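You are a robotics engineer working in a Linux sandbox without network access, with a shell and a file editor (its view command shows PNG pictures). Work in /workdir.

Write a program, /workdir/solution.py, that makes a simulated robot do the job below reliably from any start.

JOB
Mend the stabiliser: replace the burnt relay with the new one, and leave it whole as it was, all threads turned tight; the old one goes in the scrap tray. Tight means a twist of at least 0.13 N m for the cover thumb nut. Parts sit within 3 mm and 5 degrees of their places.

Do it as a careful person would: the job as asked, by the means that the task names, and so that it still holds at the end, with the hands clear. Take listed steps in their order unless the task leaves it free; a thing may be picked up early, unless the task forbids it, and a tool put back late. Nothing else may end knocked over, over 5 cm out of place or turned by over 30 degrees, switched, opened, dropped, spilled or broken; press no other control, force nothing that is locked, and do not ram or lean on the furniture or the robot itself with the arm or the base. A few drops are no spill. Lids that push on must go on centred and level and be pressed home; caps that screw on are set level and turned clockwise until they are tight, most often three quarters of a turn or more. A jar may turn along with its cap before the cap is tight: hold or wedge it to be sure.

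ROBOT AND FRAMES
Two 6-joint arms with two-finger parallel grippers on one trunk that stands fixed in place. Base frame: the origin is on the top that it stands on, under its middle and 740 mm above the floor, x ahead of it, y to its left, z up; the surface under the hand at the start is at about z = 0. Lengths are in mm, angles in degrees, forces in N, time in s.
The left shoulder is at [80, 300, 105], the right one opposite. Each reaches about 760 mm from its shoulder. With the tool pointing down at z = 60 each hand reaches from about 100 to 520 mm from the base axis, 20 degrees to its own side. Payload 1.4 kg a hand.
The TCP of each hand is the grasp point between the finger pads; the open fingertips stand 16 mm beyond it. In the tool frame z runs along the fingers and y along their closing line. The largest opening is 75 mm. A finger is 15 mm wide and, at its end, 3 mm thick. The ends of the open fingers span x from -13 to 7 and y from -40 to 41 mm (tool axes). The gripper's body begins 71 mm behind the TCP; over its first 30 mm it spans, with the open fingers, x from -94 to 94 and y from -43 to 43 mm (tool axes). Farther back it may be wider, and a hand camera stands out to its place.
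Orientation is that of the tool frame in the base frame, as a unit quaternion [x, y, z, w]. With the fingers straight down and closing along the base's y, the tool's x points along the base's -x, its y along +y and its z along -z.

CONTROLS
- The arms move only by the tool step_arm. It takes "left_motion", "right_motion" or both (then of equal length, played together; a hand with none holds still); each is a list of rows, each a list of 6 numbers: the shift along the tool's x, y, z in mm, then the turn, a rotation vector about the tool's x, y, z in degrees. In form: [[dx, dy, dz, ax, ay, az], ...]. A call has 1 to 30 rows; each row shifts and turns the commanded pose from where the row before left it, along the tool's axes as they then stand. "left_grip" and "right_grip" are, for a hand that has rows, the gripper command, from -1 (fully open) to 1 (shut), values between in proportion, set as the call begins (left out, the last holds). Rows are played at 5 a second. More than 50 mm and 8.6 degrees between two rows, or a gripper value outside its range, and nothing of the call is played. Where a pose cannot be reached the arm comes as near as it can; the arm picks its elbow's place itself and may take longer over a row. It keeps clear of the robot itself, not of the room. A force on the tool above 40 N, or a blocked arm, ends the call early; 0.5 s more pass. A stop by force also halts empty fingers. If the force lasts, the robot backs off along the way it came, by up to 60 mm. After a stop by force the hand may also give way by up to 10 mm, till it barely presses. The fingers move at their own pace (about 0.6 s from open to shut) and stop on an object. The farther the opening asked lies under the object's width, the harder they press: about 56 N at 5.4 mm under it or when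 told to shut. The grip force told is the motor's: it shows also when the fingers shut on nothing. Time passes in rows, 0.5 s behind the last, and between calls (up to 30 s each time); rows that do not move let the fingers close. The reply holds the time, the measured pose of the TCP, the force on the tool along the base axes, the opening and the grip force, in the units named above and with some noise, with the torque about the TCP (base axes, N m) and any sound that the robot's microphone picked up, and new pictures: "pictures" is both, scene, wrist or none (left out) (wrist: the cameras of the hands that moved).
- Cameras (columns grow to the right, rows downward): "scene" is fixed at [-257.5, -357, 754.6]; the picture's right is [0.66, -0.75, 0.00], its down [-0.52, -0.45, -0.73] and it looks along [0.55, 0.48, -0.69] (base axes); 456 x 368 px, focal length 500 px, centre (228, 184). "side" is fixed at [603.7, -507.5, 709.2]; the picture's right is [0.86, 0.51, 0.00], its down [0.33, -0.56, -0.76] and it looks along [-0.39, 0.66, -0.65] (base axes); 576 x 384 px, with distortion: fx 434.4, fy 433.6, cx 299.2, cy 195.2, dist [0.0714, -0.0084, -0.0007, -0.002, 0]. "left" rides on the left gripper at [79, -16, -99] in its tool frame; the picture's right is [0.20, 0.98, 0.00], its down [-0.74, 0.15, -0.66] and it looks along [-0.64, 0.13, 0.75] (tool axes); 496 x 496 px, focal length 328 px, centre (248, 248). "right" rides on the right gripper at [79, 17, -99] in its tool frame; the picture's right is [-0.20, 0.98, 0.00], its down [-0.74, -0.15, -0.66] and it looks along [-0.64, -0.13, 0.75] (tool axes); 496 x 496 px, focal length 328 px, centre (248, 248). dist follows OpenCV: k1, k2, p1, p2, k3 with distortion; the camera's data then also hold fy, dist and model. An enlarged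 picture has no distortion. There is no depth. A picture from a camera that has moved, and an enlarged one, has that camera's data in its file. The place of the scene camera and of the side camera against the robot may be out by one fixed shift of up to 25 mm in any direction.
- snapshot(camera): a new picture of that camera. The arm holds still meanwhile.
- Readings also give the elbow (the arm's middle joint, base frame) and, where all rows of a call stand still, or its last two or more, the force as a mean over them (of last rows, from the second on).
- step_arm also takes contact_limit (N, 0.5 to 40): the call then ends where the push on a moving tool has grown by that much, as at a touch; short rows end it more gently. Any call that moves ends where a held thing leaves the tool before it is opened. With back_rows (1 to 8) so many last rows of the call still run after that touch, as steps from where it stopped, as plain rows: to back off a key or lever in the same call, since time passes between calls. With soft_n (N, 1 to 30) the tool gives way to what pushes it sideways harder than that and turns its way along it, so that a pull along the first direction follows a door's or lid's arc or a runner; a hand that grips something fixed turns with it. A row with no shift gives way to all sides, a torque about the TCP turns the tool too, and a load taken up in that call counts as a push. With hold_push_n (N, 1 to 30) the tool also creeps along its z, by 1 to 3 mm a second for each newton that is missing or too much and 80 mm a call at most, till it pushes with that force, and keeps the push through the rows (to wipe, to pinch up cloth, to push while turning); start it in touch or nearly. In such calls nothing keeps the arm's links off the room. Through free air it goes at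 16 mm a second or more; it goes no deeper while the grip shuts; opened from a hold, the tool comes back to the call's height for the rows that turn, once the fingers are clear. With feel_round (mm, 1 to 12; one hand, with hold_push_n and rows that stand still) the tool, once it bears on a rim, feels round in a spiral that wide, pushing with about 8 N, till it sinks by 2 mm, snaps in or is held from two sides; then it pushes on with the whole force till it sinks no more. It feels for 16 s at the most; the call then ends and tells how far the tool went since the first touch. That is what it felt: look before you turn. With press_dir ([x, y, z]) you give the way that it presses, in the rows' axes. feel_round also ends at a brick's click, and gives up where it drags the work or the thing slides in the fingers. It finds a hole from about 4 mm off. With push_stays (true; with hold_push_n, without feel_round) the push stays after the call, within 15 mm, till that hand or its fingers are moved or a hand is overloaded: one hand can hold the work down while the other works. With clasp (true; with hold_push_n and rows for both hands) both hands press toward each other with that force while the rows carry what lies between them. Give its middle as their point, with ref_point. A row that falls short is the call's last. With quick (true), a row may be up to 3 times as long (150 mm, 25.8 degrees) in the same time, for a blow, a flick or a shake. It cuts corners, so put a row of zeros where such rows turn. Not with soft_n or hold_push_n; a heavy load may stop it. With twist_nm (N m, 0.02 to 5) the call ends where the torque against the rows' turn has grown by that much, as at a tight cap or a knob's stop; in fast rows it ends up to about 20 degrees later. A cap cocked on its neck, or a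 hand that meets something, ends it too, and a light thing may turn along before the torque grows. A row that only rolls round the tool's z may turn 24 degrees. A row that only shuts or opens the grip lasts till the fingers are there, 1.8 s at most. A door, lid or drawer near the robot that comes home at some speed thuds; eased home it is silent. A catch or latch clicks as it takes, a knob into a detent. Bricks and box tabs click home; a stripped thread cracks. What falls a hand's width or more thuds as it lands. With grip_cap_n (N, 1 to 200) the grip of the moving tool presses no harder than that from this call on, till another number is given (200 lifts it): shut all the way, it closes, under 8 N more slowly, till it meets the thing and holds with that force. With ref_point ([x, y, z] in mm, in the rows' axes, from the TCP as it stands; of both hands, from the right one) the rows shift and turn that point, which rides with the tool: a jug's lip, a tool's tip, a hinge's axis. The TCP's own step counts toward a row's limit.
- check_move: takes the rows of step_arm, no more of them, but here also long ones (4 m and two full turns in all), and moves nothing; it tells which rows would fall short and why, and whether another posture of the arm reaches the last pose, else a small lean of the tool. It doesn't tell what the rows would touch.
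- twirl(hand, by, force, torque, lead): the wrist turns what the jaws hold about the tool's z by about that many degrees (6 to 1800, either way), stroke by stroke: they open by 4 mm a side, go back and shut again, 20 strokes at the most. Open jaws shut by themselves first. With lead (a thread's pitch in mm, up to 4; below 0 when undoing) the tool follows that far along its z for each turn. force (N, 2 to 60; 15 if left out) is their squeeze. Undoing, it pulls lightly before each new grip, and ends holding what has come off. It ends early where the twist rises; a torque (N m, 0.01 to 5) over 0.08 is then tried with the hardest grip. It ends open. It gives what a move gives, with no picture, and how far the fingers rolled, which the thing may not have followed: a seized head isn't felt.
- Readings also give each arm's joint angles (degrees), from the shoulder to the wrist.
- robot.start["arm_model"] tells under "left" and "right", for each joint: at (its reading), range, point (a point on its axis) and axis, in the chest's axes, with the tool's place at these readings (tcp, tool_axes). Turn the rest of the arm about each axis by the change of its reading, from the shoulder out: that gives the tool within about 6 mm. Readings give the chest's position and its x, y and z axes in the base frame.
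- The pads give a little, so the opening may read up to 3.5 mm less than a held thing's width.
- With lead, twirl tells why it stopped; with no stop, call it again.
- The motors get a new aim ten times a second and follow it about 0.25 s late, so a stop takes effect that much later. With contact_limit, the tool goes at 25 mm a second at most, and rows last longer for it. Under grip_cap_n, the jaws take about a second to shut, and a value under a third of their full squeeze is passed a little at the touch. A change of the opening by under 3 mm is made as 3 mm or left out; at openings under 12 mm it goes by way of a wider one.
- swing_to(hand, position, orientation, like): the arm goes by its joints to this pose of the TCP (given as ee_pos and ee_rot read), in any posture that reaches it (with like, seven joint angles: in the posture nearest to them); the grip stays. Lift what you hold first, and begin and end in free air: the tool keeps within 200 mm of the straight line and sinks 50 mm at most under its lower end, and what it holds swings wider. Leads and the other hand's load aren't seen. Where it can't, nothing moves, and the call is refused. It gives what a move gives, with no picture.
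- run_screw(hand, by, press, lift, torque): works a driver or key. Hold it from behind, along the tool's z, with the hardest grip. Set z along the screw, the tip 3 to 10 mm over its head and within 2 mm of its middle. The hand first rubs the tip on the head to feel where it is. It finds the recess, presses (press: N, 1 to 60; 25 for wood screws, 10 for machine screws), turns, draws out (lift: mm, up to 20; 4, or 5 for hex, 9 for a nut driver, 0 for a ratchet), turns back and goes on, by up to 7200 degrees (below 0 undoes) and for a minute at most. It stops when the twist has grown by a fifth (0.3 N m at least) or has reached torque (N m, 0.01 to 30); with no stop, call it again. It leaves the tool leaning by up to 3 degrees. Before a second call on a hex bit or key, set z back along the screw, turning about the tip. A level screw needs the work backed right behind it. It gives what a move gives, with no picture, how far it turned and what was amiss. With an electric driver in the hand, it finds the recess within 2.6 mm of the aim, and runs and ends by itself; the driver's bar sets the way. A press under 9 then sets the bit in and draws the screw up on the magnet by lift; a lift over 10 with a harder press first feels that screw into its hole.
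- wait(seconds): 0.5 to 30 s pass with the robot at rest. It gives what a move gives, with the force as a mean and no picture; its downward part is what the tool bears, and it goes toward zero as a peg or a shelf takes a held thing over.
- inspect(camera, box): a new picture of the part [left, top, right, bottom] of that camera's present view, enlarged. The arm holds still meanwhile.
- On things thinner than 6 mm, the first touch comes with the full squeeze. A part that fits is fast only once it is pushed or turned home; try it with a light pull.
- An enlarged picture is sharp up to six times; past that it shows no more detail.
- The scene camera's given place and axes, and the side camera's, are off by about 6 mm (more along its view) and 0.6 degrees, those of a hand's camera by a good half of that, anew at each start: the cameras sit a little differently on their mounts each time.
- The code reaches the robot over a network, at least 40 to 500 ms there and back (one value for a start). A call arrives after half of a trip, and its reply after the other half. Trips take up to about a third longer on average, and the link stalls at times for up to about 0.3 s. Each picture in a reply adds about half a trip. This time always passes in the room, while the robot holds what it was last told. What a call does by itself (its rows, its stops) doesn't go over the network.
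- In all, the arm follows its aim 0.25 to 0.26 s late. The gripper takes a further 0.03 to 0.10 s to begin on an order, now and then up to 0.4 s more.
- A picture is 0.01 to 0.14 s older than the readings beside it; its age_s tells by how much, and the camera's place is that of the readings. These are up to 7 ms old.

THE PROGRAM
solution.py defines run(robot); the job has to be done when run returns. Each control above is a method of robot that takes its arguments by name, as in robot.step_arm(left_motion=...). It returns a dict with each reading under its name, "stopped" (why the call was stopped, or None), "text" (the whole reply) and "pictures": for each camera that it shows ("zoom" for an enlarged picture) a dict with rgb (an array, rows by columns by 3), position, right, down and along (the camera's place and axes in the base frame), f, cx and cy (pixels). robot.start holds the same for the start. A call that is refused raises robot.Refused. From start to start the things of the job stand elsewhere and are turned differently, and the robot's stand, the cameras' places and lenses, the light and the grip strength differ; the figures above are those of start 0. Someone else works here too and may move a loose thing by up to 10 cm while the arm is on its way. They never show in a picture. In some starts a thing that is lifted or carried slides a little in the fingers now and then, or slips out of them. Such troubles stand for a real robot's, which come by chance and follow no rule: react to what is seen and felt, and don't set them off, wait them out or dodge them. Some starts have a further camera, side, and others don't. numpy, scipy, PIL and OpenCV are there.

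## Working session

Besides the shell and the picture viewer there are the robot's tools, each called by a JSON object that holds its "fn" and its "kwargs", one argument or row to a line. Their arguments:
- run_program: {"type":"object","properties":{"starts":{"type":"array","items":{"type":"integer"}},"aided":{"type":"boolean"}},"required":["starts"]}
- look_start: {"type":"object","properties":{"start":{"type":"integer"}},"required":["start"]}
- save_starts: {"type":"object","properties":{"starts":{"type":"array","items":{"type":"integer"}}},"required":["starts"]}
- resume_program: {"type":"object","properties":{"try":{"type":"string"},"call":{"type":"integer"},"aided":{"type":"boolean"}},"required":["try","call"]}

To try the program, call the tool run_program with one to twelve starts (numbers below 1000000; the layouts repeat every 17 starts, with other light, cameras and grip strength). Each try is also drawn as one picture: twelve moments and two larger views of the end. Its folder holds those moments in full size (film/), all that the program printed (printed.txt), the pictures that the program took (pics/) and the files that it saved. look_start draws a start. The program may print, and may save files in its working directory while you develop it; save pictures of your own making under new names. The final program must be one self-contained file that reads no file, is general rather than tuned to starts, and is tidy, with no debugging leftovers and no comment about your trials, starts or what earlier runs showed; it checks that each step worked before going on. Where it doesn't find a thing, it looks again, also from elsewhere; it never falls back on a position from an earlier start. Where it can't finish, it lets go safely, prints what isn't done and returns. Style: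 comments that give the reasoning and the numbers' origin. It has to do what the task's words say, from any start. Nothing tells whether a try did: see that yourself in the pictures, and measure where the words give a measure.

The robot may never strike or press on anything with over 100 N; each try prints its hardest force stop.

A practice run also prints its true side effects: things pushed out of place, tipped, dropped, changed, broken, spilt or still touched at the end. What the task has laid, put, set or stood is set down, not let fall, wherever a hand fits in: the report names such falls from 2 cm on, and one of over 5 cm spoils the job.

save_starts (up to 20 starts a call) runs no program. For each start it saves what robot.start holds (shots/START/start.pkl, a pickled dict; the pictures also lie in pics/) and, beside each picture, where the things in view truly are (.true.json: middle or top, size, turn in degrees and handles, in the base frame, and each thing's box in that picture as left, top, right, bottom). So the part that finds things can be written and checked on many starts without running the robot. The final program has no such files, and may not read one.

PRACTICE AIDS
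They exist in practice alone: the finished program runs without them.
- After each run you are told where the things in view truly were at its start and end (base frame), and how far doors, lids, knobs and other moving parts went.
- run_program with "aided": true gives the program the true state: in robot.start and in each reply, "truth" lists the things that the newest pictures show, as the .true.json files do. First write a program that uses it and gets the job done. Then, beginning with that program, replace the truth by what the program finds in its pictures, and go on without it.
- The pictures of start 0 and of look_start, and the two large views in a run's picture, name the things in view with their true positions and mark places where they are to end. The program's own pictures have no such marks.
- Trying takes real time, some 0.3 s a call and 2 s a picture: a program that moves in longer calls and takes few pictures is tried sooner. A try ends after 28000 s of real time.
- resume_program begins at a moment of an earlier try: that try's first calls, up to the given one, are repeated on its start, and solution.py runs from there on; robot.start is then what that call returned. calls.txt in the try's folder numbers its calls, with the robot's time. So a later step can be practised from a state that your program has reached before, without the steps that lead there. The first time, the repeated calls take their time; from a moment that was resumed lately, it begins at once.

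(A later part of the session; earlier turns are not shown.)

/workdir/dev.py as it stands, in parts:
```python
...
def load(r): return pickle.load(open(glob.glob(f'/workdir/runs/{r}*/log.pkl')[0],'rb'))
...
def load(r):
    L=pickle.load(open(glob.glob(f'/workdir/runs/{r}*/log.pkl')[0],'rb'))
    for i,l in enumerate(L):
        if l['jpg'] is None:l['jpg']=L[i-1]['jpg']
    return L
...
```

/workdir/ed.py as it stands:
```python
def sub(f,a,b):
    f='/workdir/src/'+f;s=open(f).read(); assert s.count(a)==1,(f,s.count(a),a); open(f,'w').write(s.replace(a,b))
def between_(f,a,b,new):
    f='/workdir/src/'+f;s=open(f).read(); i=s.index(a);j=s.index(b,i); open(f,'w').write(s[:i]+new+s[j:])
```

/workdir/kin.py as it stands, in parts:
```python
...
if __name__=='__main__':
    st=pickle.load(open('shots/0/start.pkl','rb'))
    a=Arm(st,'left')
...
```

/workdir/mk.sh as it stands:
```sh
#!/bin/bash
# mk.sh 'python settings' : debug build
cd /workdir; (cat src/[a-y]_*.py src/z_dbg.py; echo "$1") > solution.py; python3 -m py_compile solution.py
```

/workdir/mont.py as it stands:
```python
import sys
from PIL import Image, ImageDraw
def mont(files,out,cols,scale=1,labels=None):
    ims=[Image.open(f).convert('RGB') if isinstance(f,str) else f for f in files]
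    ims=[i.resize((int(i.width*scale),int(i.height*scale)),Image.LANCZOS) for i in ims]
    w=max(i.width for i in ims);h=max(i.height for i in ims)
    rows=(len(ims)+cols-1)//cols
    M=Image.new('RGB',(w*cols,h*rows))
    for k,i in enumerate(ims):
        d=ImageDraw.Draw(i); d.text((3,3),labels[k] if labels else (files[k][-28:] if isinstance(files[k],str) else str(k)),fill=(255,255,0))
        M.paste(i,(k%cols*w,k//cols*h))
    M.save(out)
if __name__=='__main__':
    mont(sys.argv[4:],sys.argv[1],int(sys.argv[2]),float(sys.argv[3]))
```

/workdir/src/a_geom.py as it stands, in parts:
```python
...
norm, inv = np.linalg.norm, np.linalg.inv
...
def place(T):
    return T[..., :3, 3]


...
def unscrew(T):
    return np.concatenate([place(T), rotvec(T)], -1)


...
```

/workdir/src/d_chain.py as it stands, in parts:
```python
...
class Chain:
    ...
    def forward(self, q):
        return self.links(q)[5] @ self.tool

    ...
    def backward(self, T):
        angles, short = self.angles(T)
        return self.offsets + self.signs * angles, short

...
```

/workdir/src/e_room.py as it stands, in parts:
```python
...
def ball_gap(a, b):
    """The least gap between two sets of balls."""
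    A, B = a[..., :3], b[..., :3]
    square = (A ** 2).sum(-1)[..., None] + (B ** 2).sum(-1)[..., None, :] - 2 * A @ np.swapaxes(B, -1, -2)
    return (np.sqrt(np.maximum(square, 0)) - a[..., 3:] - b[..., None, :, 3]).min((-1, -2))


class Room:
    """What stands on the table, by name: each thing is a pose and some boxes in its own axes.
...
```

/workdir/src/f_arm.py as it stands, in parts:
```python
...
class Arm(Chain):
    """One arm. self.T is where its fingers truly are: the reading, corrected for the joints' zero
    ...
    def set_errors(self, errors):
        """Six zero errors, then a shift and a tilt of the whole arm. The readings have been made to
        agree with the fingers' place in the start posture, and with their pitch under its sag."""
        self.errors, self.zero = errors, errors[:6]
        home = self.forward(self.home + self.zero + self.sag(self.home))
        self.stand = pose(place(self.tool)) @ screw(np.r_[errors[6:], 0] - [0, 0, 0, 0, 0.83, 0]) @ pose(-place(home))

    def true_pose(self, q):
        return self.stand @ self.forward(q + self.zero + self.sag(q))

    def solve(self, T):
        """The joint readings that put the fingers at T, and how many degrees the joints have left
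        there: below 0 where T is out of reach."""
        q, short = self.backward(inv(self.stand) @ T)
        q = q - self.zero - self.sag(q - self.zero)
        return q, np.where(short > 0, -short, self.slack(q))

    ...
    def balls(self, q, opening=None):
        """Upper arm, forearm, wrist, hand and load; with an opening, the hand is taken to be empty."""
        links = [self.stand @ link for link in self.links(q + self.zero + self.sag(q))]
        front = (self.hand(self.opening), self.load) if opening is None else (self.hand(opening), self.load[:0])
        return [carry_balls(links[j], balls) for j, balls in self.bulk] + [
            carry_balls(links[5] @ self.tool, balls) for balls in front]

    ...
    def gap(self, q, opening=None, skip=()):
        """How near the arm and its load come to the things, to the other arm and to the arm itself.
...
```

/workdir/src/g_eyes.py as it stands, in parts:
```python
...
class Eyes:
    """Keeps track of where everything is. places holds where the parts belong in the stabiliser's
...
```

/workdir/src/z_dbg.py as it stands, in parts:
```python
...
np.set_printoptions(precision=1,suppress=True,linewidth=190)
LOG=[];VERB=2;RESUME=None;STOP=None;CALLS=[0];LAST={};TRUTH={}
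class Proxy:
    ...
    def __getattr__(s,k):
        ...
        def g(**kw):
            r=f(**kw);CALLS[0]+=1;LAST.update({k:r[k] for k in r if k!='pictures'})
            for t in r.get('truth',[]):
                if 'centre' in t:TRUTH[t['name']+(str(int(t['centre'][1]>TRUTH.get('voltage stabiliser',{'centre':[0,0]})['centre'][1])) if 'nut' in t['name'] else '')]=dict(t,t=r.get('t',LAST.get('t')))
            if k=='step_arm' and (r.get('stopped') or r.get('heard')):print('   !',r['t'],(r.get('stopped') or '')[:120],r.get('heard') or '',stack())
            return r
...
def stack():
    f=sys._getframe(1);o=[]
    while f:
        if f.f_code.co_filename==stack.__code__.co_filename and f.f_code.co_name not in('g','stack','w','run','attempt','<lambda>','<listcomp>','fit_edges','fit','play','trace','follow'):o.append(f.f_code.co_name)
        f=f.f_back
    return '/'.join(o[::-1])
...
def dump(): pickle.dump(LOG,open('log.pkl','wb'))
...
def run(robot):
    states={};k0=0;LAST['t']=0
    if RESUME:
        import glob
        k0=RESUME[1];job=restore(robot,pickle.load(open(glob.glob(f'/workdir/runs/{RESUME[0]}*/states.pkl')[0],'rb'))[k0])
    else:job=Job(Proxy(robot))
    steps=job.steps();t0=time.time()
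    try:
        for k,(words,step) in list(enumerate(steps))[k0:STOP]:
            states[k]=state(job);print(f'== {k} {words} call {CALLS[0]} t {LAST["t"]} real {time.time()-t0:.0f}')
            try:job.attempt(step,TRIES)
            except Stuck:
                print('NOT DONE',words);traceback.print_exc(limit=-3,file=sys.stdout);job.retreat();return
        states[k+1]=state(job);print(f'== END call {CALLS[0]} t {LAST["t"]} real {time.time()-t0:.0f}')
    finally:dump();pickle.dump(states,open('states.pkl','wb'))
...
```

```bash
cd /workdir && awk '$1+0>=285 && $1+0<=335' runs/032_start6*/calls.txt | cut -c1-260; du -sh runs; df -h /workdir | tail -1
```

```text
285 511.6 s step_arm
286 513.3 s step_arm
287 515.0 s step_arm
288 516.6 s step_arm
289 518.2 s step_arm
290 519.9 s step_arm
291 521.6 s step_arm
292 523.2 s step_arm
293 524.9 s step_arm
294 526.6 s step_arm
295 528.2 s step_arm
296 529.9 s step_arm
297 531.6 s step_arm
298 533.3 s step_arm
299 535.0 s step_arm
300 536.6 s step_arm
301 538.3 s step_arm
302 539.9 s step_arm
303 541.6 s step_arm
304 543.3 s step_arm
305 545.5 s step_arm
306 547.1 s step_arm
307 548.8 s step_arm
308 550.5 s step_arm
309 552.1 s step_arm
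310 553.8 s step_arm
311 555.4 s step_arm
312 557.1 s step_arm
313 558.8 s step_arm
314 560.4 s step_arm
315 562.1 s step_arm
316 563.8 s step_arm
317 565.5 s step_arm
318 567.1 s step_arm
319 568.8 s step_arm
320 570.4 s step_arm
321 572.1 s step_arm
322 573.8 s step_arm
323 575.5 s step_arm
324 577.1 s step_arm
325 578.8 s step_arm
326 580.5 s step_arm
327 582.2 s step_arm
328 584.4 s step_arm
329 586.1 s step_arm
330 587.8 s step_arm
331 589.4 s step_arm
332 591.1 s step_arm
333 592.7 s step_arm
334 594.4 s step_arm
335 596.1 s step_arm
1.5G	runs
/dev/vda        252G  3.0G   79G   4% /
```

```bash
cd /workdir && python3 - <<'E'
from ed import *
s=open('src/z_dbg.py').read()
s=s.replace("LOG=[];VERB=2;","""import builtins
LF=[]
def print(*a,loud=False,**k):
    if not LF:LF.append(open('log.txt','w'))
    k.pop('file',None);builtins.print(*a,**k,file=LF[0],flush=True)
    if loud or a and isinstance(a[0],str) and a[0].startswith(('Trouble','NOT','== END','Not done','Done')):builtins.print(LAST.get('t'),*[x[:90] if isinstance(x,str) else x for x in a],**k)
CF=[]
LOG=[];VERB=2;""")
s=s.replace("            if k=='step_arm' and (r.get('stopped')","""            if not CF:CF.append(open('steps.txt','w'))
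            if k=='step_arm':
                sd=[x for x in('left','right') if x+'_motion' in kw]
                builtins.print(CALLS[0],r['t'],stack()[-50:],*[f"{x[0]} n{len(kw[x+'_motion'])} p{r[x+'_ee_pos']} f{r[x+'_force']} o{r[x+'_opening']} q{np.round(r[x+'_joint angles']).astype(int)}" for x in sd],'|',' / '.join(l for l in r['text'].split('\\n') if not l.startswith(('left_','right_','t:','chest','truth')))[:260],file=CF[0],flush=True)
            if k=='step_arm' and (r.get('stopped')""")
s=s.replace("traceback.print_exc(limit=-3,file=sys.stdout)","print(traceback.format_exc(limit=-4))")
open('src/z_dbg.py','w').write(s)
E
./mk.sh '
def run(robot):
    import glob
    job=restore(robot,pickle.load(open(glob.glob("/workdir/runs/032_start1*/states.pkl")[0],"rb"))[8])
    a=job.arms[0]
    print(a.T,a.q,loud=True)
    row=np.r_[np.array([0,0,-8.])@a.read[:3,:3],0,0,0].tolist()
    print(robot.check_move(left_motion=[row]*5)["text"],loud=True)
    builtins.print(robot.check_move(left_motion=[row]*5)["text"])
    r=robot.step_arm(left_motion=[row]*2,pictures="both");builtins.print(r["text"])
    robot.snapshot(camera="side") if "side" in job.arms[0].robot.start["pictures"] else 0
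'
```

```text
(no output)
```

{"fn": "resume_program", "kwargs": {
  "try": "032_start1",
  "call": 385
}}

```text
start 1: the program ran to its end; ended at 579 s after 4 calls; force stops 0; side effects: none; picture: runs/033_start1/film.png
truly, at the start (base frame, mm): stabiliser cover middle [203.0, 60.0, 99.0], turned -90.0 degrees; new relay middle [7.0, 127.0, 18.0], turned -131.0 degrees; cover thumb nut middle [239.0, -12.0, 129.0], turned -90.0 degrees; cover thumb nut middle [167.0, 132.0, 129.0], turned -90.0 degrees; scrap top [188.0, -170.0, 4.0], turned -90.0 degrees; scrap tray middle [188.0, -170.0, 13.0], turned -90.0 degrees; relay holder middle [173.0, 260.0, 10.0], turned -90.0 degrees; leaflet middle [470.0, -48.0, 133.0], turned -104.0 degrees; voltage stabiliser middle [203.0, 60.0, 67.0], turned -90.0 degrees
truly, at the end (base frame, mm): stabiliser cover middle [448.0, 500.0, 53.0], turned 0.0 degrees; new relay middle [7.0, 127.0, 18.0], turned -131.0 degrees; cover thumb nut middle [450.0, -399.0, 7.0], turned -78.0 degrees; cover thumb nut middle [350.0, 249.0, 7.0], turned 12.0 degrees; burnt relay middle [188.0, -168.0, 22.0], turned 75.0 degrees; scrap top [190.0, -170.0, 4.0], turned -90.0 degrees; voltage stabiliser middle [203.0, 60.0, 67.0], turned -90.0 degrees; relay holder middle [173.0, 260.0, 10.0], turned -90.0 degrees; scrap tray middle [190.0, -170.0, 13.0], turned -90.0 degrees; leaflet middle [470.0, -48.0, 133.0], turned -104.0 degrees
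577.2 [[  0.6   0.7  -0.2  -0.9]
 [  0.7  -0.7  -0.3 119.5]
 [ -0.3   0.   -0.9  60.3]
 [  0.    0.    0.    1. ]] [111.  -24.8 136.2  44.7  85.  -21.6]
577.2 every row is in reach
every row is in reach
t: 578.5
left_ee_pos: [-17.4, 94.3, 58.8]
left_ee_rot: [0.898, 0.387, -0.176, 0.116]
left_force: [-0.8, -1.2, 1.8]
left_wrist_torque: [0.06, 0.0, 0.01]
left_opening: 49.9
left_grasp_force: 0.0
left_joint angles: [111.0, -24.1, 0.0, 139.3, 40.9, 85.0, -21.4]
left_elbow: [91.1, 382.1, 346.1]
right_ee_pos: [243.4, -358.6, 230.0]
right_ee_rot: [0.136, 0.973, -0.026, 0.183]
right_force: [-0.2, 0.4, -0.3]
right_wrist_torque: [0.0, 0.03, -0.01]
right_opening: 75.0
right_grasp_force: 0.0
right_joint angles: [-17.8, -21.3, 0.0, 96.9, 83.1, 89.4, -1.8]
right_elbow: [-12.0, -277.0, 350.9]
left joints allow a turn about the tool's z of: [100.0, 0.0]
chest position: [-0.1, 0.1, 105.1]
chest axes: [[1.0, 0.0, 0.0], [0.0, 1.0, 0.0], [0.0, 0.0, 1.0]]
```

```bash
cd /workdir && ls runs/033_start1/pics; python3 - <<'E'
from mont import mont
from PIL import Image
import glob
fs=sorted(glob.glob('runs/033_start1/pics/*.png'))[-4:]
mont([Image.open(f) for f in fs],'v/a.png',2,1.2,fs)
import pickle
s=pickle.load(open('shots/1/start.pkl','rb'));print(s['arm_model']['left']['range'])
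E
```

```text
436_left.json
436_left.png
436_scene.json
436_scene.png
437_side.json
437_side.png
[[-148.0, 173.0], [-88.0, 118.0], [0.0, 0.0], [2.0, 175.0], [-88.0, 88.0], [2.0, 178.0], [-118.0, 118.0]]
```

View /workdir/v/a.png

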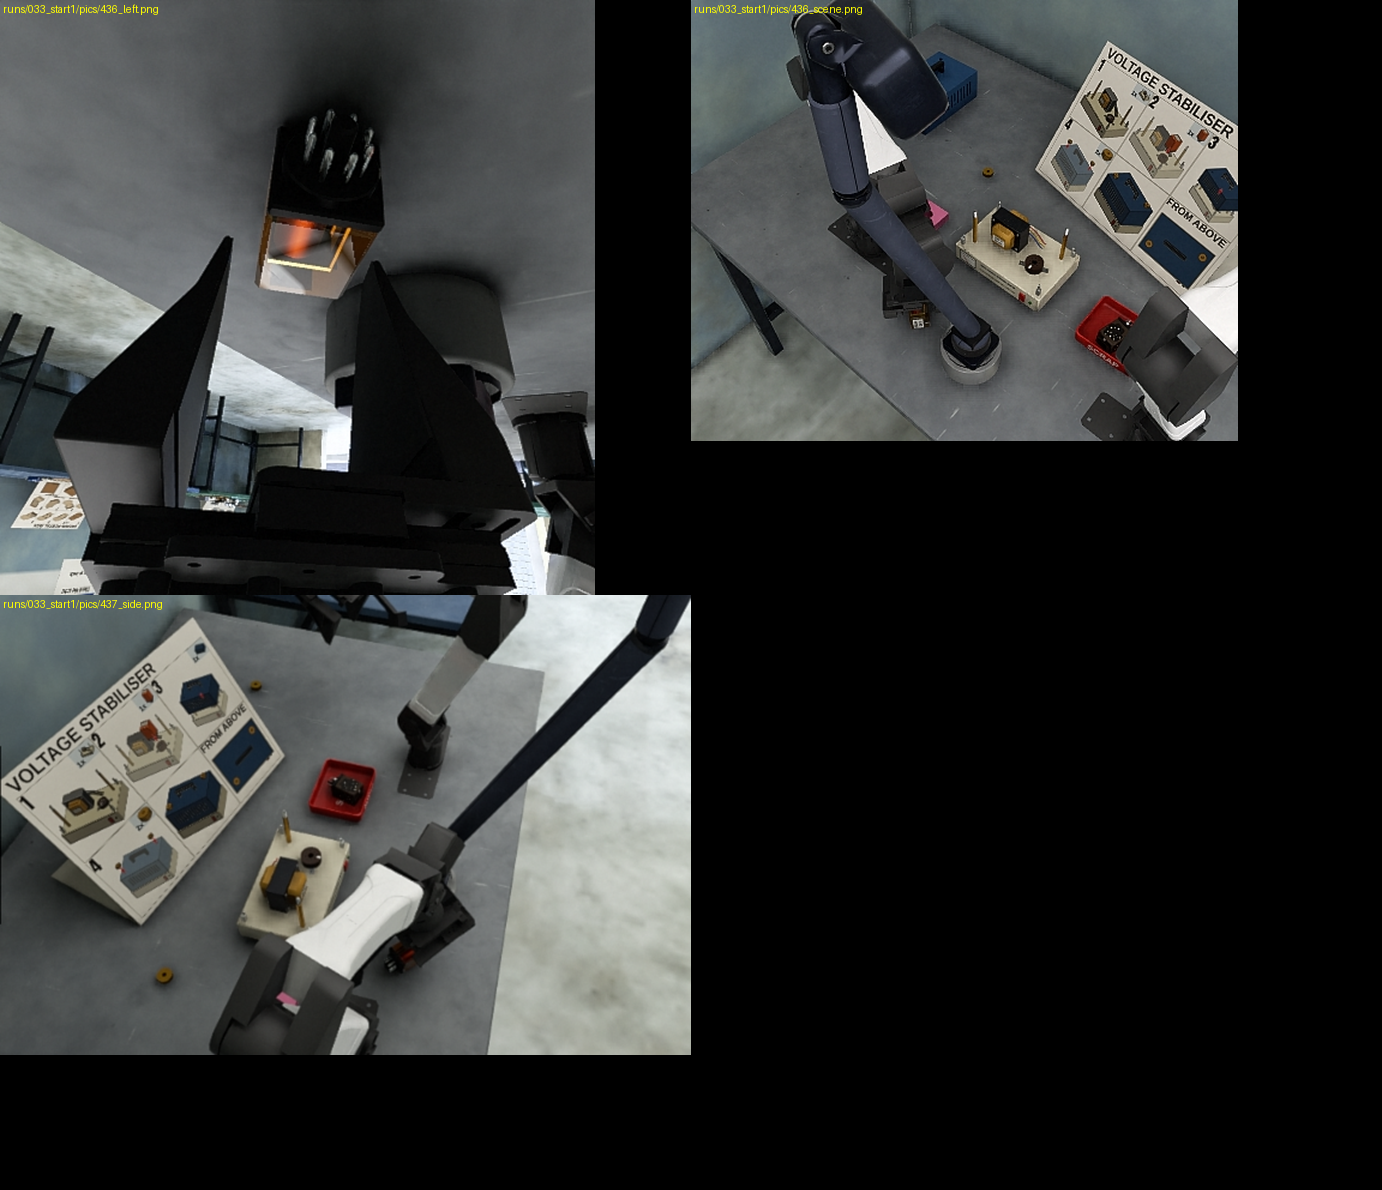

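```bash
cd /workdir && cat > x/k1.py <<'E'
from dev import *
import pickle
st=pickle.load(open(glob.glob('runs/032_start1*/states.pkl')[0],'rb'))[8]
class R: start=st['start']
room=Room();a=Arm(R,'left',room,st['start']);a.__dict__.update(st['arms'][0]);a.set_errors(a.errors)
print(a.errors)
q=np.array([111,-24.1,139.3,40.9,85,-21.4])
print(a.forward(q),Rotation.from_matrix(a.forward(q)[:3,:3]).as_quat())
print(a.true_pose(q))
print(a.solve(a.true_pose(q)))
print(a.backward(a.forward(q)))
print(unscrew(inv(a.true_pose(q))@a.true_pose(a.solve(a.true_pose(q))[0])))
E
python3 -c "exec(open('x/k1.py').read())"; cat runs/033_start1/steps.txt
```

```text
[-0.69  0.1   1.09  2.67 -3.11  1.25  0.37 -0.48  1.04  0.1  -0.58]
[[  0.64   0.73  -0.23 -17.44]
 [  0.65  -0.67  -0.35  94.5 ]
 [ -0.41   0.07  -0.91  58.96]
 [  0.     0.     0.     1.  ]] [ 0.9   0.39 -0.18  0.12]
[[  0.63   0.74  -0.22  -0.45]
 [  0.7   -0.67  -0.26 119.9 ]
 [ -0.34   0.01  -0.94  45.24]
 [  0.     0.     0.     1.  ]]
(array([111.  , -24.1 , 139.29,  40.91,  85.  , -21.4 ]), array(35.71))
(array([111.  , -24.1 , 139.29,  40.9 ,  85.  , -21.4 ]), np.float64(0.0))
[ 0.   -0.01 -0.02  0.    0.   -0.  ]cat: runs/033_start1/steps.txt: No such file or directory
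```

```bash
cd /workdir && ./mk.sh '
def run(robot):
    import glob
    job=restore(robot,pickle.load(open(glob.glob("/workdir/runs/032_start1*/states.pkl")[0],"rb"))[8])
    a=job.arms[0]
    T=shift(z=-30)@a.T
    print(a.T,a.q,loud=True)
    print(a.lower(T,1.5,6),loud=True)
    print(a.T,a.q,loud=True)
'
```

```text
(no output)
```

{"fn": "resume_program", "kwargs": {
  "try": "032_start1",
  "call": 385
}}

```text
start 1: the program ran to its end; ended at 585 s after 10 calls; force stops 0; side effects: none; picture: runs/034_start1/film.png
truly, at the start (base frame, mm): stabiliser cover middle [203.0, 60.0, 99.0], turned -90.0 degrees; new relay middle [7.0, 127.0, 18.0], turned -131.0 degrees; cover thumb nut middle [239.0, -12.0, 129.0], turned -90.0 degrees; cover thumb nut middle [167.0, 132.0, 129.0], turned -90.0 degrees; scrap top [188.0, -170.0, 4.0], turned -90.0 degrees; scrap tray middle [188.0, -170.0, 13.0], turned -90.0 degrees; relay holder middle [173.0, 260.0, 10.0], turned -90.0 degrees; leaflet middle [470.0, -48.0, 133.0], turned -104.0 degrees; voltage stabiliser middle [203.0, 60.0, 67.0], turned -90.0 degrees
truly, at the end (base frame, mm): stabiliser cover middle [448.0, 500.0, 53.0], turned 0.0 degrees; new relay middle [7.0, 127.0, 18.0], turned -131.0 degrees; cover thumb nut middle [450.0, -399.0, 7.0], turned -78.0 degrees; cover thumb nut middle [350.0, 249.0, 7.0], turned 12.0 degrees; burnt relay middle [188.0, -168.0, 22.0], turned 75.0 degrees; scrap top [190.0, -170.0, 4.0], turned -90.0 degrees; voltage stabiliser middle [203.0, 60.0, 67.0], turned -90.0 degrees; relay holder middle [173.0, 260.0, 10.0], turned -90.0 degrees; scrap tray middle [190.0, -170.0, 13.0], turned -90.0 degrees; leaflet middle [470.0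, -48.0, 133.0], turned -104.0 degrees
577.2 [[  0.6   0.7  -0.2  -0.9]
 [  0.7  -0.7  -0.3 119.5]
 [ -0.3   0.   -0.9  60.3]
 [  0.    0.    0.    1. ]] [111.  -24.8 136.2  44.7  85.  -21.6]
585.4 0.09527158837608596
585.4 [[  0.6   0.7  -0.2  -0.9]
 [  0.7  -0.7  -0.3 120. ]
 [ -0.3   0.   -0.9  30.4]
 [  0.    0.    0.    1. ]] [111.4 -23.  142.2  36.9  85.1 -21.2]
```

```bash
cd /workdir && cat runs/034*/steps.txt | cut -c1-330
```

```text
351 578.0 lower l n1 p[-17.3, 94.4, 71.6] f[0.2, -0.7, 1.1] o49.9 q[111 -25   0 137  44  85 -21] | left joints allow a turn about the tool's z of: [100.0, 0.0]
352 578.8 lower l n1 p[-16.9, 94.8, 67.6] f[-1.3, 0.2, 1.2] o49.9 q[111 -25   0 138  43  85 -22] | left joints allow a turn about the tool's z of: [100.0, 0.0]
353 579.6 lower l n1 p[-17.6, 94.8, 65.1] f[2.3, 1.2, 0.6] o49.9 q[111 -24   0 138  42  85 -22] | left joints allow a turn about the tool's z of: [100.0, 0.0]
354 580.5 lower l n1 p[-18.1, 92.8, 62.9] f[0.0, -0.6, 2.3] o49.9 q[111 -24   0 138  42  85 -22] | left joints allow a turn about the tool's z of: [100.0, 0.0]
355 581.3 lower l n1 p[-17.1, 95.0, 57.5] f[-1.6, -2.4, 1.6] o49.9 q[111 -24   0 139  41  85 -21] | left joints allow a turn about the tool's z of: [100.0, 0.0]
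356 582.1 lower l n1 p[-18.6, 93.5, 56.1] f[0.8, -1.3, 2.5] o49.9 q[111 -24   0 140  40  85 -21] | left joints allow a turn about the tool's z of: [100.0, 0.0]
357 582.9 lower l n1 p[-18.6, 94.1, 53.5] f[1.4, 1.0, 0.3] o49.9 q[111 -24   0 140  39  85 -21] | left joints allow a turn about the tool's z of: [100.0, 0.0]
358 583.7 lower l n1 p[-17.4, 94.1, 50.6] f[0.1, 0.7, 0.7] o49.9 q[111 -23   0 141  39  85 -22] | left joints allow a turn about the tool's z of: [100.0, 0.0]
359 584.6 lower l n1 p[-18.8, 92.9, 47.8] f[0.4, -1.9, 1.8] o49.9 q[111 -23   0 141  38  85 -22] | left joints allow a turn about the tool's z of: [100.0, 0.0]
360 585.4 lower l n1 p[-18.6, 94.2, 44.1] f[1.0, -1.2, 1.4] o49.9 q[111 -23   0 142  37  85 -21] | left joints allow a turn about the tool's z of: [100.0, 0.0]
```

```bash
cd /workdir && ./mk.sh '
def run(robot):
    import glob
    job=restore(robot,pickle.load(open(glob.glob("/workdir/runs/032_start1*/states.pkl")[0],"rb"))[8])
    a=job.arms[0]
    L=pickle.load(open(glob.glob("/workdir/runs/032_start1*/log.pkl")[0],"rb"))[140]
    G=GRASPS["new relay"][0];Ts=L["fit"]@G
    T=Ts[np.argmin(norm(unscrew(inv(shift(z=40)@Ts)@a.T),axis=1))]
    print(T,a.T,a.q,loud=True)
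    a.move(shift(z=30) @ T, tries=1)
    a.move(shift(z=13) @ T, tries=1)
    print(a.lower(T,1.5,6),loud=True)
    print(a.T,a.q,loud=True)
'
```

```text
(no output)
```

{"fn": "resume_program", "kwargs": {
  "try": "032_start1",
  "call": 383
}}

```text
start 1: the program ran to its end; ended at 586 s after 13 calls; force stops 0; side effects: none; picture: runs/035_start1/film.png
truly, at the start (base frame, mm): stabiliser cover middle [203.0, 60.0, 99.0], turned -90.0 degrees; new relay middle [7.0, 127.0, 18.0], turned -131.0 degrees; cover thumb nut middle [239.0, -12.0, 129.0], turned -90.0 degrees; cover thumb nut middle [167.0, 132.0, 129.0], turned -90.0 degrees; scrap top [188.0, -170.0, 4.0], turned -90.0 degrees; scrap tray middle [188.0, -170.0, 13.0], turned -90.0 degrees; relay holder middle [173.0, 260.0, 10.0], turned -90.0 degrees; leaflet middle [470.0, -48.0, 133.0], turned -104.0 degrees; voltage stabiliser middle [203.0, 60.0, 67.0], turned -90.0 degrees
truly, at the end (base frame, mm): stabiliser cover middle [448.0, 500.0, 53.0], turned 0.0 degrees; new relay middle [7.0, 127.0, 18.0], turned -131.0 degrees; cover thumb nut middle [450.0, -399.0, 7.0], turned -78.0 degrees; cover thumb nut middle [350.0, 249.0, 7.0], turned 12.0 degrees; burnt relay middle [188.0, -168.0, 22.0], turned 75.0 degrees; scrap top [190.0, -170.0, 4.0], turned -90.0 degrees; voltage stabiliser middle [203.0, 60.0, 67.0], turned -90.0 degrees; relay holder middle [173.0, 260.0, 10.0], turned -90.0 degrees; scrap tray middle [190.0, -170.0, 13.0], turned -90.0 degrees; leaflet middle [470.0, -48.0, 133.0], turned -104.0 degrees
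575.4 [[  0.6   0.8  -0.2   0.3]
 [  0.7  -0.7  -0.3 117.9]
 [ -0.3   0.   -0.9  22.7]
 [  0.    0.    0.    1. ]] [[  0.6   0.7  -0.2  -0.7]
 [  0.7  -0.7  -0.3 120.2]
 [ -0.3   0.   -0.9  61.3]
 [  0.    0.    0.    1. ]] [110.9 -24.9 136.   45.1  84.9 -21.6]
586.2 36.87041434052578
586.2 [[  0.6   0.7  -0.2  -0.2]
 [  0.7  -0.7  -0.3 119.8]
 [ -0.3   0.   -0.9  59.6]
 [  0.    0.    0.    1. ]] [110.9 -24.7 136.3  44.7  85.  -21.5]
```

```bash
cd /workdir && cat runs/035*/steps.txt | cut -c1-400
```

```text
351 576.3 move l n1 p[-17.1, 95.2, 74.9] f[-0.8, -1.3, 0.8] o49.9 q[111 -25   0 136  45  85 -22] | left hand out of reach, approached as far as the arm can: row 1 (row 1: the arm would meet the robot's body; short by 9.0 mm and 1.0 degrees) / left joints allow a turn about the tool's z of: [100.0, 0.0]
352 577.3 move l n2 p[-16.8, 94.6, 73.7] f[0.7, 1.0, 0.3] o49.9 q[111 -25   0 136  45  85 -22] | left hand out of reach, approached as far as the arm can: row 1 (row 1: the arm would meet the robot's body; short by 11.0 mm and 0.0 degrees) / left joints allow a turn about the tool's z of: [100.0, 0.0]
353 578.1 lower l n1 p[-16.8, 94.6, 73.7] f[-0.3, 1.5, 1.3] o49.9 q[111 -25   0 136  45  85 -22] | left hand out of reach, approached as far as the arm can: row 1 (row 1: the arm would meet the robot's body; short by 4.0 mm and 1.0 degrees) / left joints allow a turn about the tool's z of: [100.0, 0.0]
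354 578.9 lower l n1 p[-16.8, 94.6, 73.6] f[0.6, 0.1, 1.0] o49.9 q[111 -25   0 136  45  85 -22] | left hand out of reach, approached as far as the arm can: row 1 (row 1: the arm would meet the robot's body; short by 4.0 mm and 1.0 degrees) / left joints allow a turn about the tool's z of: [100.0, 0.0]
355 579.7 lower l n1 p[-16.8, 94.6, 73.6] f[0.0, -0.3, 1.1] o49.9 q[111 -25   0 136  45  85 -22] | left hand out of reach, approached as far as the arm can: row 1 (row 1: the arm would meet the robot's body; short by 3.0 mm and 1.0 degrees) / left joints allow a turn about the tool's z of: [100.0, 0.0]
356 580.5 lower l n1 p[-16.8, 94.6, 73.6] f[0.3, 0.4, 0.7] o49.9 q[111 -25   0 136  45  85 -22] | left hand out of reach, approached as far as the arm can: row 1 (row 1: the arm would meet the robot's body; short by 4.0 mm and 1.0 degrees) / left joints allow a turn about the tool's z of: [100.0, 0.0]
357 581.4 lower l n1 p[-16.8, 94.7, 73.5] f[0.1, 0.2, 1.1] o49.9 q[111 -25   0 136  45  85 -22] | left hand out of reach, approached as far as the arm can: row 1 (row 1: the arm would meet the robot's body; short by 4.0 mm and 1.0 degrees) / left joints allow a turn about the tool's z of: [100.0, 0.0]
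358 582.1 lower l n1 p[-16.7, 94.7, 73.5] f[0.4, -0.1, 1.3] o49.9 q[111 -25   0 136  45  85 -22] | left hand out of reach, approached as far as the arm can: row 1 (row 1: the arm would meet the robot's body; short by 4.0 mm and 1.0 degrees) / left joints allow a turn about the tool's z of: [100.0, 0.0]
359 583.0 lower l n1 p[-16.7, 94.7, 73.5] f[-0.2, 0.7, 0.8] o49.9 q[111 -25   0 136  45  85 -22] | left hand out of reach, approached as far as the arm can: row 1 (row 1: the arm would meet the robot's body; short by 3.0 mm and 1.0 degrees) / left joints allow a turn about the tool's z of: [100.0, 0.0]
360 583.8 lower l n1 p[-16.7, 94.7, 73.4] f[0.6, 0.5, 0.0] o49.9 q[111 -25   0 136  45  85 -22] | left hand out of reach, approached as far as the arm can: row 1 (row 1: the arm would meet the robot's body; short by 4.0 mm and 1.0 degrees) / left joints allow a turn about the tool's z of: [100.0, 0.0]
361 584.6 lower l n1 p[-16.7, 94.7, 73.4] f[0.6, 0.7, 1.0] o49.9 q[111 -25   0 136  45  85 -22] | left hand out of reach, approached as far as the arm can: row 1 (row 1: the arm would meet the robot's body; short by 3.0 mm and 1.0 degrees) / left joints allow a turn about the tool's z of: [100.0, 0.0]
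362 585.4 lower l n1 p[-16.7, 94.7, 73.4] f[0.9, 0.4, 0.8] o49.9 q[111 -25   0 136  45  85 -22] | left hand out of reach, approached as far as the arm can: row 1 (row 1: the arm would meet the robot's body; short by 4.0 mm and 1.0 degrees) / left joints allow a turn about the tool's z of: [100.0, 0.0]
363 586.2 lower l n1 p[-16.7, 94.8, 73.3] f[-0.2, 0.1, -0.4] o49.9 q[111 -25   0 136  45  85 -22] | left hand out of reach, approached as far as the arm can: row 1 (row 1: the arm would meet the robot's body; short by 4.0 mm and 1.0 degrees) / left joints allow a turn about the tool's z of: [100.0, 0.0]
```

```bash
cd /workdir && ./mk.sh '
def run(robot):
    job=Job(robot);out=[];t0=time.time()
    a=job.arms[0]
    for b in job.arms: job.park(b)
    while len(out)<420 and time.time()-t0<1200:
        a=job.arms[len(out)%4==3];m=a.mirror
        kind=rng.integers(3)
        cen=[np.zeros(3),np.zeros(3),a.base][kind]
        d=bearing(rng.uniform(-180,180))
        p=cen+d*rng.uniform(40,120)+EZ*rng.uniform(15,200 if kind==1 else 70)
        T=a.facing(p,0,0)
        T=pose(p,turn(bearing(rng.uniform(-180,180))*rng.uniform(0,65))@a.facing(p,0,rng.uniform(-115,115))[:3,:3])
        Ts=shift(*(d*np.linspace(150,0,20)[:,None]).T)@T
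        q,short=a.backward(Ts)
        ok=(a.slack(q)>2)&(short==0)
        if not ok[0]:continue
        n=len(ok) if ok.all() else ok.argmin()
        q=q[:n]
        if n<8 or a.gap(q[0],50,("table",))<45 or a.gap(q[-1],50,("table",))>15:continue
        way=np.linspace(a.q,q[0],11)
        if a.gap(way,50,("table",)).min()<40:continue
        P=a.forward(np.vstack([way[1:],q[1:]]));P=np.concatenate([a.read[None],P])
        rows=unscrew(inv(P[:-1])@P[1:])
        try:r=robot.check_move(**{a.side+"_motion":rows.round(3).tolist()})
        except robot.Refused as e:print(e,loud=True);continue
        out.append((a.side,np.vstack([way[1:],q[1:]]),r["text"]))
    pickle.dump(out,open("body.pkl","wb"));builtins.print(len(out),time.time()-t0,out[0][2],out[1][2],out[2][2],list(r))
'
```

```text
(no output)
```

{"fn": "run_program", "kwargs": {
  "starts": [0]
}}

```text
start 0: the program ran to its end; ended at 200 s after 424 calls; force stops 0; side effects: none; picture: runs/036_start0/film.png
truly, at the start (base frame, mm): stabiliser cover middle [253.0, 10.0, 99.0], turned -90.0 degrees; new relay middle [359.0, 175.0, 18.0], turned 20.0 degrees; cover thumb nut middle [289.0, -62.0, 129.0], turned -90.0 degrees; cover thumb nut middle [217.0, 82.0, 129.0], turned -90.0 degrees; scrap top [238.0, -220.0, 4.0], turned -90.0 degrees; scrap tray middle [238.0, -220.0, 13.0], turned -90.0 degrees; relay holder middle [223.0, 210.0, 10.0], turned -90.0 degrees; leaflet middle [547.0, 65.0, 133.0], turned -99.0 degrees; voltage stabiliser middle [253.0, 10.0, 67.0], turned -90.0 degrees
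truly, at the end (base frame, mm): stabiliser cover middle [253.0, 10.0, 99.0], turned -90.0 degrees; new relay middle [359.0, 175.0, 18.0], turned 20.0 degrees; cover thumb nut middle [289.0, -62.0, 129.0], turned -90.0 degrees; cover thumb nut middle [217.0, 82.0, 129.0], turned -90.0 degrees; scrap top [238.0, -220.0, 4.0], turned -90.0 degrees; scrap tray middle [238.0, -220.0, 13.0], turned -90.0 degrees; relay holder middle [223.0, 210.0, 10.0], turned -90.0 degrees; voltage stabiliser middle [253.0, 10.0, 67.0], turned -90.0 degrees; leaflet middle [547.0, 65.0, 133.0], turned -99.0 degrees
420 146.56950736045837 left hand would fall short: row 22 (row 22: the arm would meet the robot's body; short by 11.0 mm and 0.0 degrees; no clear posture reaches the last pose from here; it does with the tool turned by [-10.0, 11.0, -1.0] degrees about the base axes) left hand would fall short: row 23, 24, 25, 26, 27, 28, 29 (row 23: the arm would meet the robot's body; short by 7.0 mm and 0.0 degrees; no clear posture reaches the last pose from here; it does with the tool turned by [-3.0, 24.0, 17.0] degrees about the base axes) left hand would fall short: row 27, 28 (row 27: the arm would meet the robot's body; short by 4.0 mm and 0.0 degrees; no clear posture reaches the last pose from here) ['stopped', 'text', 'right hand would fall short', 'pictures']
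```

```bash
cd /workdir && cat > x/body.py <<'E'
from dev import *
import pickle,re,collections
D=pickle.load(open('runs/036_start0/body.pkl','rb'));S=pickle.load(open('shots/0/start.pkl','rb'))
class R: start=S
e=Eyes(R);A={a.side:a for a in e.arms}
for a in e.arms:a.sag=lambda q:0*q;a.stand=np.eye(4)
print(collections.Counter(re.sub(r'[\d\.,-]+','',t.split('(')[1].split(';')[0]) if '(' in t else t for _,_,t in D))
rows=[]
for side,q,t in D:
    a=A[side];m=re.search(r'\(row (\d+): ([^;]*); short by ([\d.]+)',t)
    k=int(m[1])-1 if m else len(q)
    if m and 'body' not in m[2] and 'itself' not in m[2]:k0=k;m=None
    if m and k>0:
        step=norm(place(a.forward(q[k]))-place(a.forward(q[k-1])));f=np.clip(1-float(m[3])/step,0,1)
        qq=q[k-1]+(q[k]-q[k-1])*f
    else:qq=q[k-1]
    rows.append((side,bool(m),qq,q[:k]))
pickle.dump(rows,open('x/bodyrows.pkl','wb'))
def gaps(a,q):
    up,fo,wr,ha,_=a.balls(q,75);o={}
    for n in('mast','foot',a.side):
        sk=[x for x in('mast','foot','left','right','table') if x!=n]
        o[n if n in('mast','foot') else 'base']=[e.room.gap(b,sk) for b in(fo,wr,ha[:26],ha[26:-3],ha[-3:])]
    o['up']=[ball_gap(ha,up)]
    return o
for hit in(True,False):
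    print(hit)
    for side,h,qq,_ in [r for r in rows if r[1]==hit][:50]:
        g=gaps(A[side],qq);print(side[0],*[f'{k} {np.round(v).astype(int)}' for k,v in g.items()],place(A[side].forward(qq)).round())
E
python3 -c "exec(open('x/body.py').read())"
```

```text
Counter({"row : the arm would meet the robot's body": 369, 'every row is in reach': 51})
True
l mast [ 42   4  -2  -8 100] foot [172  85   1  20 121] base [240 232 153 165 229] up [122] [116.  56. 125.]
l mast [141 114 185 137 214] foot [123  98 157 121 195] base [151 108  33  48 100] up [71] [219. 237.  42.]
l mast [303 407 285 330 346] foot [371 391 264 314 329] base [154  90  12  14  31] up [25] [152. 323.  66.]
r mast [228 283 269 260 166] foot [274 266 253 242 148] base [96 43 25 12 36] up [71] [ 203. -250.   46.]
l mast [180 333 250 264 357] foot [284 318 233 246 342] base [120  53  26  16  43] up [54] [212. 286.  63.]
l mast [ 75  33  81  57 130] foot [ 93  14  43  35 115] base [167 129  11  76   7] up [16] [115. 186.  27.]
r mast [395 433 318 366 320] foot [424 417 290 347 304] base [167 120  52  59  29] up [-9] [ 205. -297.   65.]
l mast [275 433 415 410 333] foot [353 427 392 390 316] base [156 127  52  95  15] up [33] [ 42. 463.  20.]
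l mast [286 308 269 267 181] foot [316 289 238 249 164] base [149 101  19  36  70] up [57] [162. 259.  22.]
r mast [23 -8 60  4  7] foot [ 78   5  14 -14  -3] base [210 228 192 193 251] up [205] [107.  68.  23.]
l mast [250 332 318 313 405] foot [293 327 295 293 393] base [96 51 21 33 93] up [87] [ -7. 454.  19.]
r mast [344 402 384 379 287] foot [411 388 364 358 268] base [172 130  20  68  33] up [46] [  39. -422.   21.]
l mast [270 254 191 201 254] foot [263 233 174 184 238] base [154 117  67  79   8] up [33] [194. 201.  26.]
l mast [272 353 311 312 263] foot [347 358 291 305 258] base [166 114  46  52  20] up [-5] [-42. 363.  59.]
l mast [ 80  58 110  76  -3] foot [141  77  92  60 -19] base [237 289 254 253 231] up [236] [162. -90.  92.]
r mast [198 171 142 135 246] foot [200 150 128 118 227] base [144  85  10  15  54] up [53] [ 164. -232.   49.]
l mast [110  85  20  27  -1] foot [143  83   5   8  37] base [218 239 206 212 283] up [216] [ 53. -72.  70.]
l mast [188 160  60  83  76] foot [167 143  10  71  57] base [184 178  98 109 140] up [109] [80. 41. 29.]
l mast [ 82 329 376 347 276] foot [174 315 352 332 254] base [76 25 34 22 16] up [78] [158. 426.  31.]
r mast [291 377 332 332 288] foot [350 359 311 315 274] base [157 127 108 100  12] up [33] [ 221. -345.   17.]
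l mast [381 438 326 373 319] foot [438 419 297 351 310] base [170 118  13  45  12] up [-5] [-40. 357.  20.]
l mast [372 445 362 389 323] foot [413 429 333 371 306] base [177 134  32  67  65] up [50] [153. 368.  35.]
r mast [162 369 355 346 324] foot [268 356 334 330 309] base [122  66  20  22  59] up [70] [ 139. -422.   40.]
l mast [315 423 348 360 309] foot [378 405 320 344 294] base [172 124  41  70  21] up [-7] [151. 375.  50.]
l mast [259 233 161 172 107] foot [247 212 129 155  89] base [149  94  30  38 109] up [63] [121. 162.  51.]
l mast [191 360 314 315 406] foot [294 344 295 300 392] base [122  61  14  14  82] up [67] [142. 426.  38.]
r mast [212 187 180 166  75] foot [213 166 167 148  56] base [152  89  12  23 116] up [51] [ 138. -187.   46.]
l mast [137 108  13  34  84] foot [156  97  -2  17  68] base [187 182 147 154 107] up [107] [78. 26. 55.]
l mast [104  57  10   2 107] foot [253 177  39  99 166] base [242 235 177 181 110] up [64] [-36.  87. 175.]
l mast [267 357 319 323 238] foot [341 361 294 315 237] base [164 103   7  25  44] up [23] [-20. 352.  69.]
r mast [ 91  31   9  -9 100] foot [152  76  -1  10  83] base [170 162 130 142 107] up [127] [ 81. -31.  67.]
l mast [97 82 24 25 91] foot [125  64   1   9  72] base [246 306 190 229 205] up [129] [110. -21.  21.]
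l mast [272 246 234 222 158] foot [263 226 218 206 140] base [155  93  10  26 100] up [43] [159. 263.  37.]
l mast [257 294 285 273 178] foot [298 274 264 258 162] base [135  82  27  28  60] up [63] [185. 281.  27.]
r mast [93 67 45 21 26] foot [105  50   0   8  14] base [202 221 164 168 261] up [205] [82. 61. 17.]
l mast [140 101 101  87  -2] foot [191 137  99  91  39] base [180 204 238 216 238] up [211] [131. -61. 181.]
l mast [75 44 19 11 16] foot [135  61   6  -8  18] base [240 255 153 197 156] up [135] [110.  34.  61.]
l mast [270 415 357 364 314] foot [348 411 337 349 307] base [162 114  27  49  60] up [65] [ -9. 418.  41.]
r mast [298 432 387 390 310] foot [375 426 359 372 301] base [165 126  15  76  18] up [31] [   1. -425.   26.]
l mast [253 268 305 282 246] foot [280 252 285 268 230] base [114  51  20  10  69] up [60] [210. 348.  62.]
l mast [299 266 215 219 257] foot [278 250 189 198 240] base [175 136  13  65  27] up [-8] [139. 272.  18.]
l mast [ 82 320 314 302 254] foot [176 305 289 281 237] base [69 10 14 -3 31] up [66] [207. 341.  38.]
r mast [354 469 392 405 416] foot [411 456 363 387 400] base [183 146  18  86 105] up [82] [  72. -451.   19.]
l mast [314 417 335 353 317] foot [386 406 305 333 311] base [145 104  26  42  74] up [70] [-53. 389.  22.]
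l mast [ 88  78 113  83  51] foot [82 60 97 66 -3] base [181 235 259 237 209] up [244] [ 171. -121.   45.]
r mast [130 100  43  47 -12] foot [157  93  17  28  18] base [192 162 100 120 196] up [124] [ 64. -66.  54.]
l mast [215 192 197 180 135] foot [210 171 175 164 120] base [132  71  18   9  57] up [50] [160. 247.  36.]
l mast [203 395 366 365 353] foot [288 389 346 349 340] base [146  99  28  49  65] up [75] [ 47. 456.  44.]
l mast [93 59 21  9 91] foot [116  50  -1  -3  73] base [240 256 121 177 135] up [83] [131.  58.  47.]
r mast [344 468 384 403 415] foot [414 462 356 388 400] base [195 160  33  90  89] up [78] [  53. -443.   40.]
False
l mast [125  96   6  21 130] foot [149  94  -1  19 111] base [176 192 203 199 234] up [196] [ 87. -67. 102.]
l mast [201 320 288 285 214] foot [298 306 272 267 198] base [149  86  15  12   2] up [12] [163. 321.  70.]
l mast [304 320 274 273 203] foot [331 301 252 256 185] base [162 107  -2  32  26] up [36] [127. 312.  50.]
l mast [132  96  50  52   7] foot [159  91  34  31   9] base [171 138  82  99 172] up [115] [77. 81. 46.]
l mast [ 88  59  -5   2 101] foot [153  80 -17   8  87] base [244 286 211 227 216] up [183] [ 98. -44.  64.]
l mast [65 40 23  8 -8] foot [133  59  10 -11  -2] base [247 302 189 224 244] up [178] [ 55. -28.  44.]
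l mast [154 123  56  72  16] foot [211 142  39  66  68] base [233 225 158 166 261] up [150] [ 96.  14. 111.]
r mast [238 364 289 301 397] foot [313 359 281 295 381] base [133  66  10   9  51] up [42] [ -60. -373.   56.]
r mast [105  72  32  23  79] foot [114  55   3  11  60] base [239 256 163 191 142] up [102] [111. -24.  16.]
l mast [133 103  22  42  46] foot [217 144   6  68  92] base [243 251 168 186 168] up [134] [ 74.  36. 124.]
r mast [253 321 275 281 322] foot [322 302 260 264 309] base [161 105  28  33  26] up [9] [ 163. -338.   66.]
l mast [190 163  36  92  61] foot [199 147  22  76 114] base [155 127 123 121 172] up [130] [ 52.  37. 125.]
l mast [130 107   9  29 115] foot [163 106  -7  32  96] base [219 236 205 209 167] up [196] [ 74. -47.  78.]
l mast [139 111  17  34 140] foot [142  94   3  15 127] base [217 230 174 181 212] up [194] [102. -41.  28.]
l mast [132 101  47  55  -2] foot [178 110  32  39  29] base [222 202 114 145 196] up [127] [87. 62. 78.]
l mast [342 441 366 383 333] foot [415 430 336 363 324] base [178 140  24  88  25] up [-2] [ 23. 410.  28.]
l mast [128 113  65  59 -12] foot [117  94  35  41 -13] base [184 217 199 189 204] up [206] [ 73. -76.  41.]
l mast [ 32  17 136  81 124] foot [ 44   2 112  64 113] base [173 117  23  44  27] up [30] [132. 227.  57.]
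l mast [347 362 243 287 320] foot [367 345 219 271 304] base [179 134  40  72  14] up [2] [157. 270.  44.]
l mast [140 105   8  25 124] foot [143  89  -2  15 106] base [129 147 161 152 140] up [174] [107. -28.  72.]
l mast [113  84  11  28  71] foot [206 132  -5  62  90] base [248 312 228 266 185] up [93] [ 74. -11. 120.]
l mast [182 158  59  80  79] foot [163 145   7  68  63] base [210 212 162 160 125] up [115] [88. -6. 15.]
l mast [317 309 222 243 289] foot [319 291 194 227 272] base [184 146  53  80  33] up [8] [164. 240.  32.]
l mast [146 121  67  70  13] foot [166 108  41  51  25] base [245 289 212 228 280] up [202] [ 92. -56.  53.]
l mast [159 129  62  82   4] foot [210 141  47  71  65] base [208 169  92 103 197] up [104] [ 74.  85. 104.]
r mast [ 82  53 -17 -11  94] foot [162  88 -20  22  85] base [248 301 215 241 243] up [191] [69. 48. 73.]
l mast [405 454 377 398 333] foot [440 437 351 379 315] base [172 128   2  52  24] up [46] [ 47. 410.  30.]
l mast [142 112  56  60 -15] foot [160 100  30  39  21] base [189 167 118 140 204] up [143] [79. 39. 54.]
r mast [129  91  30  34  39] foot [150  85  13  17  29] base [155 158 139 142 133] up [169] [97. -8. 58.]
r mast [157 127 128 115 158] foot [143 109  95  95 140] base [153 108   0  50  16] up [12] [ 106. -215.   23.]
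l mast [134 116  16  41  48] foot [122  96   2  22  31] base [150 187 201 183 114] up [158] [ 68. -47.  57.]
l mast [252 377 299 315 337] foot [327 371 273 301 315] base [132  73  22  10  14] up [44] [-28. 362.  37.]
l mast [108  79  20  25  41] foot [149  81   8   7  31] base [226 234 160 184 149] up [130] [105.  21.  52.]
r mast [78 48 10 15 63] foot [152  78  -3   1  60] base [226 232 175 196 113] up [91] [112. -29.  73.]
r mast [134 103  55  58   4] foot [236 168  47  98  78] base [239 255 216 213 208] up [192] [ 80.  23. 160.]
l mast [105  75  19  27  70] foot [164  93   3  14  67] base [225 224 153 178 116] up [97] [108.  46.  73.]
l mast [121  92  15  29 117] foot [164  96  -4  23 100] base [247 292 209 232 201] up [165] [104. -35.  64.]
l mast [231 208 157 161 197] foot [226 188 141 145 184] base [130  74  24  31  -4] up [13] [132. 218.  34.]
l mast [157 127  30  71   8] foot [227 157   9  84 118] base [230 217 161 165 252] up [156] [ 55.  12. 144.]
r mast [308 292 278 267 203] foot [307 274 253 246 187] base [162 113  35  57  12] up [29] [ 148. -331.   41.]
l mast [141 113   4  36  21] foot [148  99 -11  21  94] base [151 169 181 176 232] up [187] [ 45. -55. 130.]
r mast [160 120 113  95  14] foot [142 102  86  78  -6] base [233 220  68 143 182] up [112] [ 131. -105.   22.]
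l mast [127  96  23  30   1] foot [145  84   5  10   7] base [240 268 173 198 190] up [153] [86. -5. 41.]
l mast [170 144  28  71  40] foot [166 124   8  51  80] base [136 139 149 148 184] up [163] [ 62.  -7. 109.]
r mast [134 101  24  36  15] foot [157  93   2  17  34] base [227 220 112 161 179] up [136] [ 74. -56.  58.]
l mast [139 106  -5  37 104] foot [174 107   7  35 122] base [184 167 159 146 104] up [86] [-41.  60. 157.]
r mast [178 148  37  68  96] foot [172 129   3  50  75] base [230 244 161 179 137] up [94] [ 88. -19.  46.]
l mast [162 343 311 311 333] foot [225 339 293 297 313] base [118  59  12  -2   8] up [49] [ -5. 400.  45.]
l mast [124  74  25  25  21] foot [172 103  19  40  14] base [164 176 188 180 165] up [185] [ 81. -24. 117.]
r mast [75 58 71 40 20] foot [94 39 23 12 -1] base [247 288 178 218 175] up [92] [153. -14.  34.]
```

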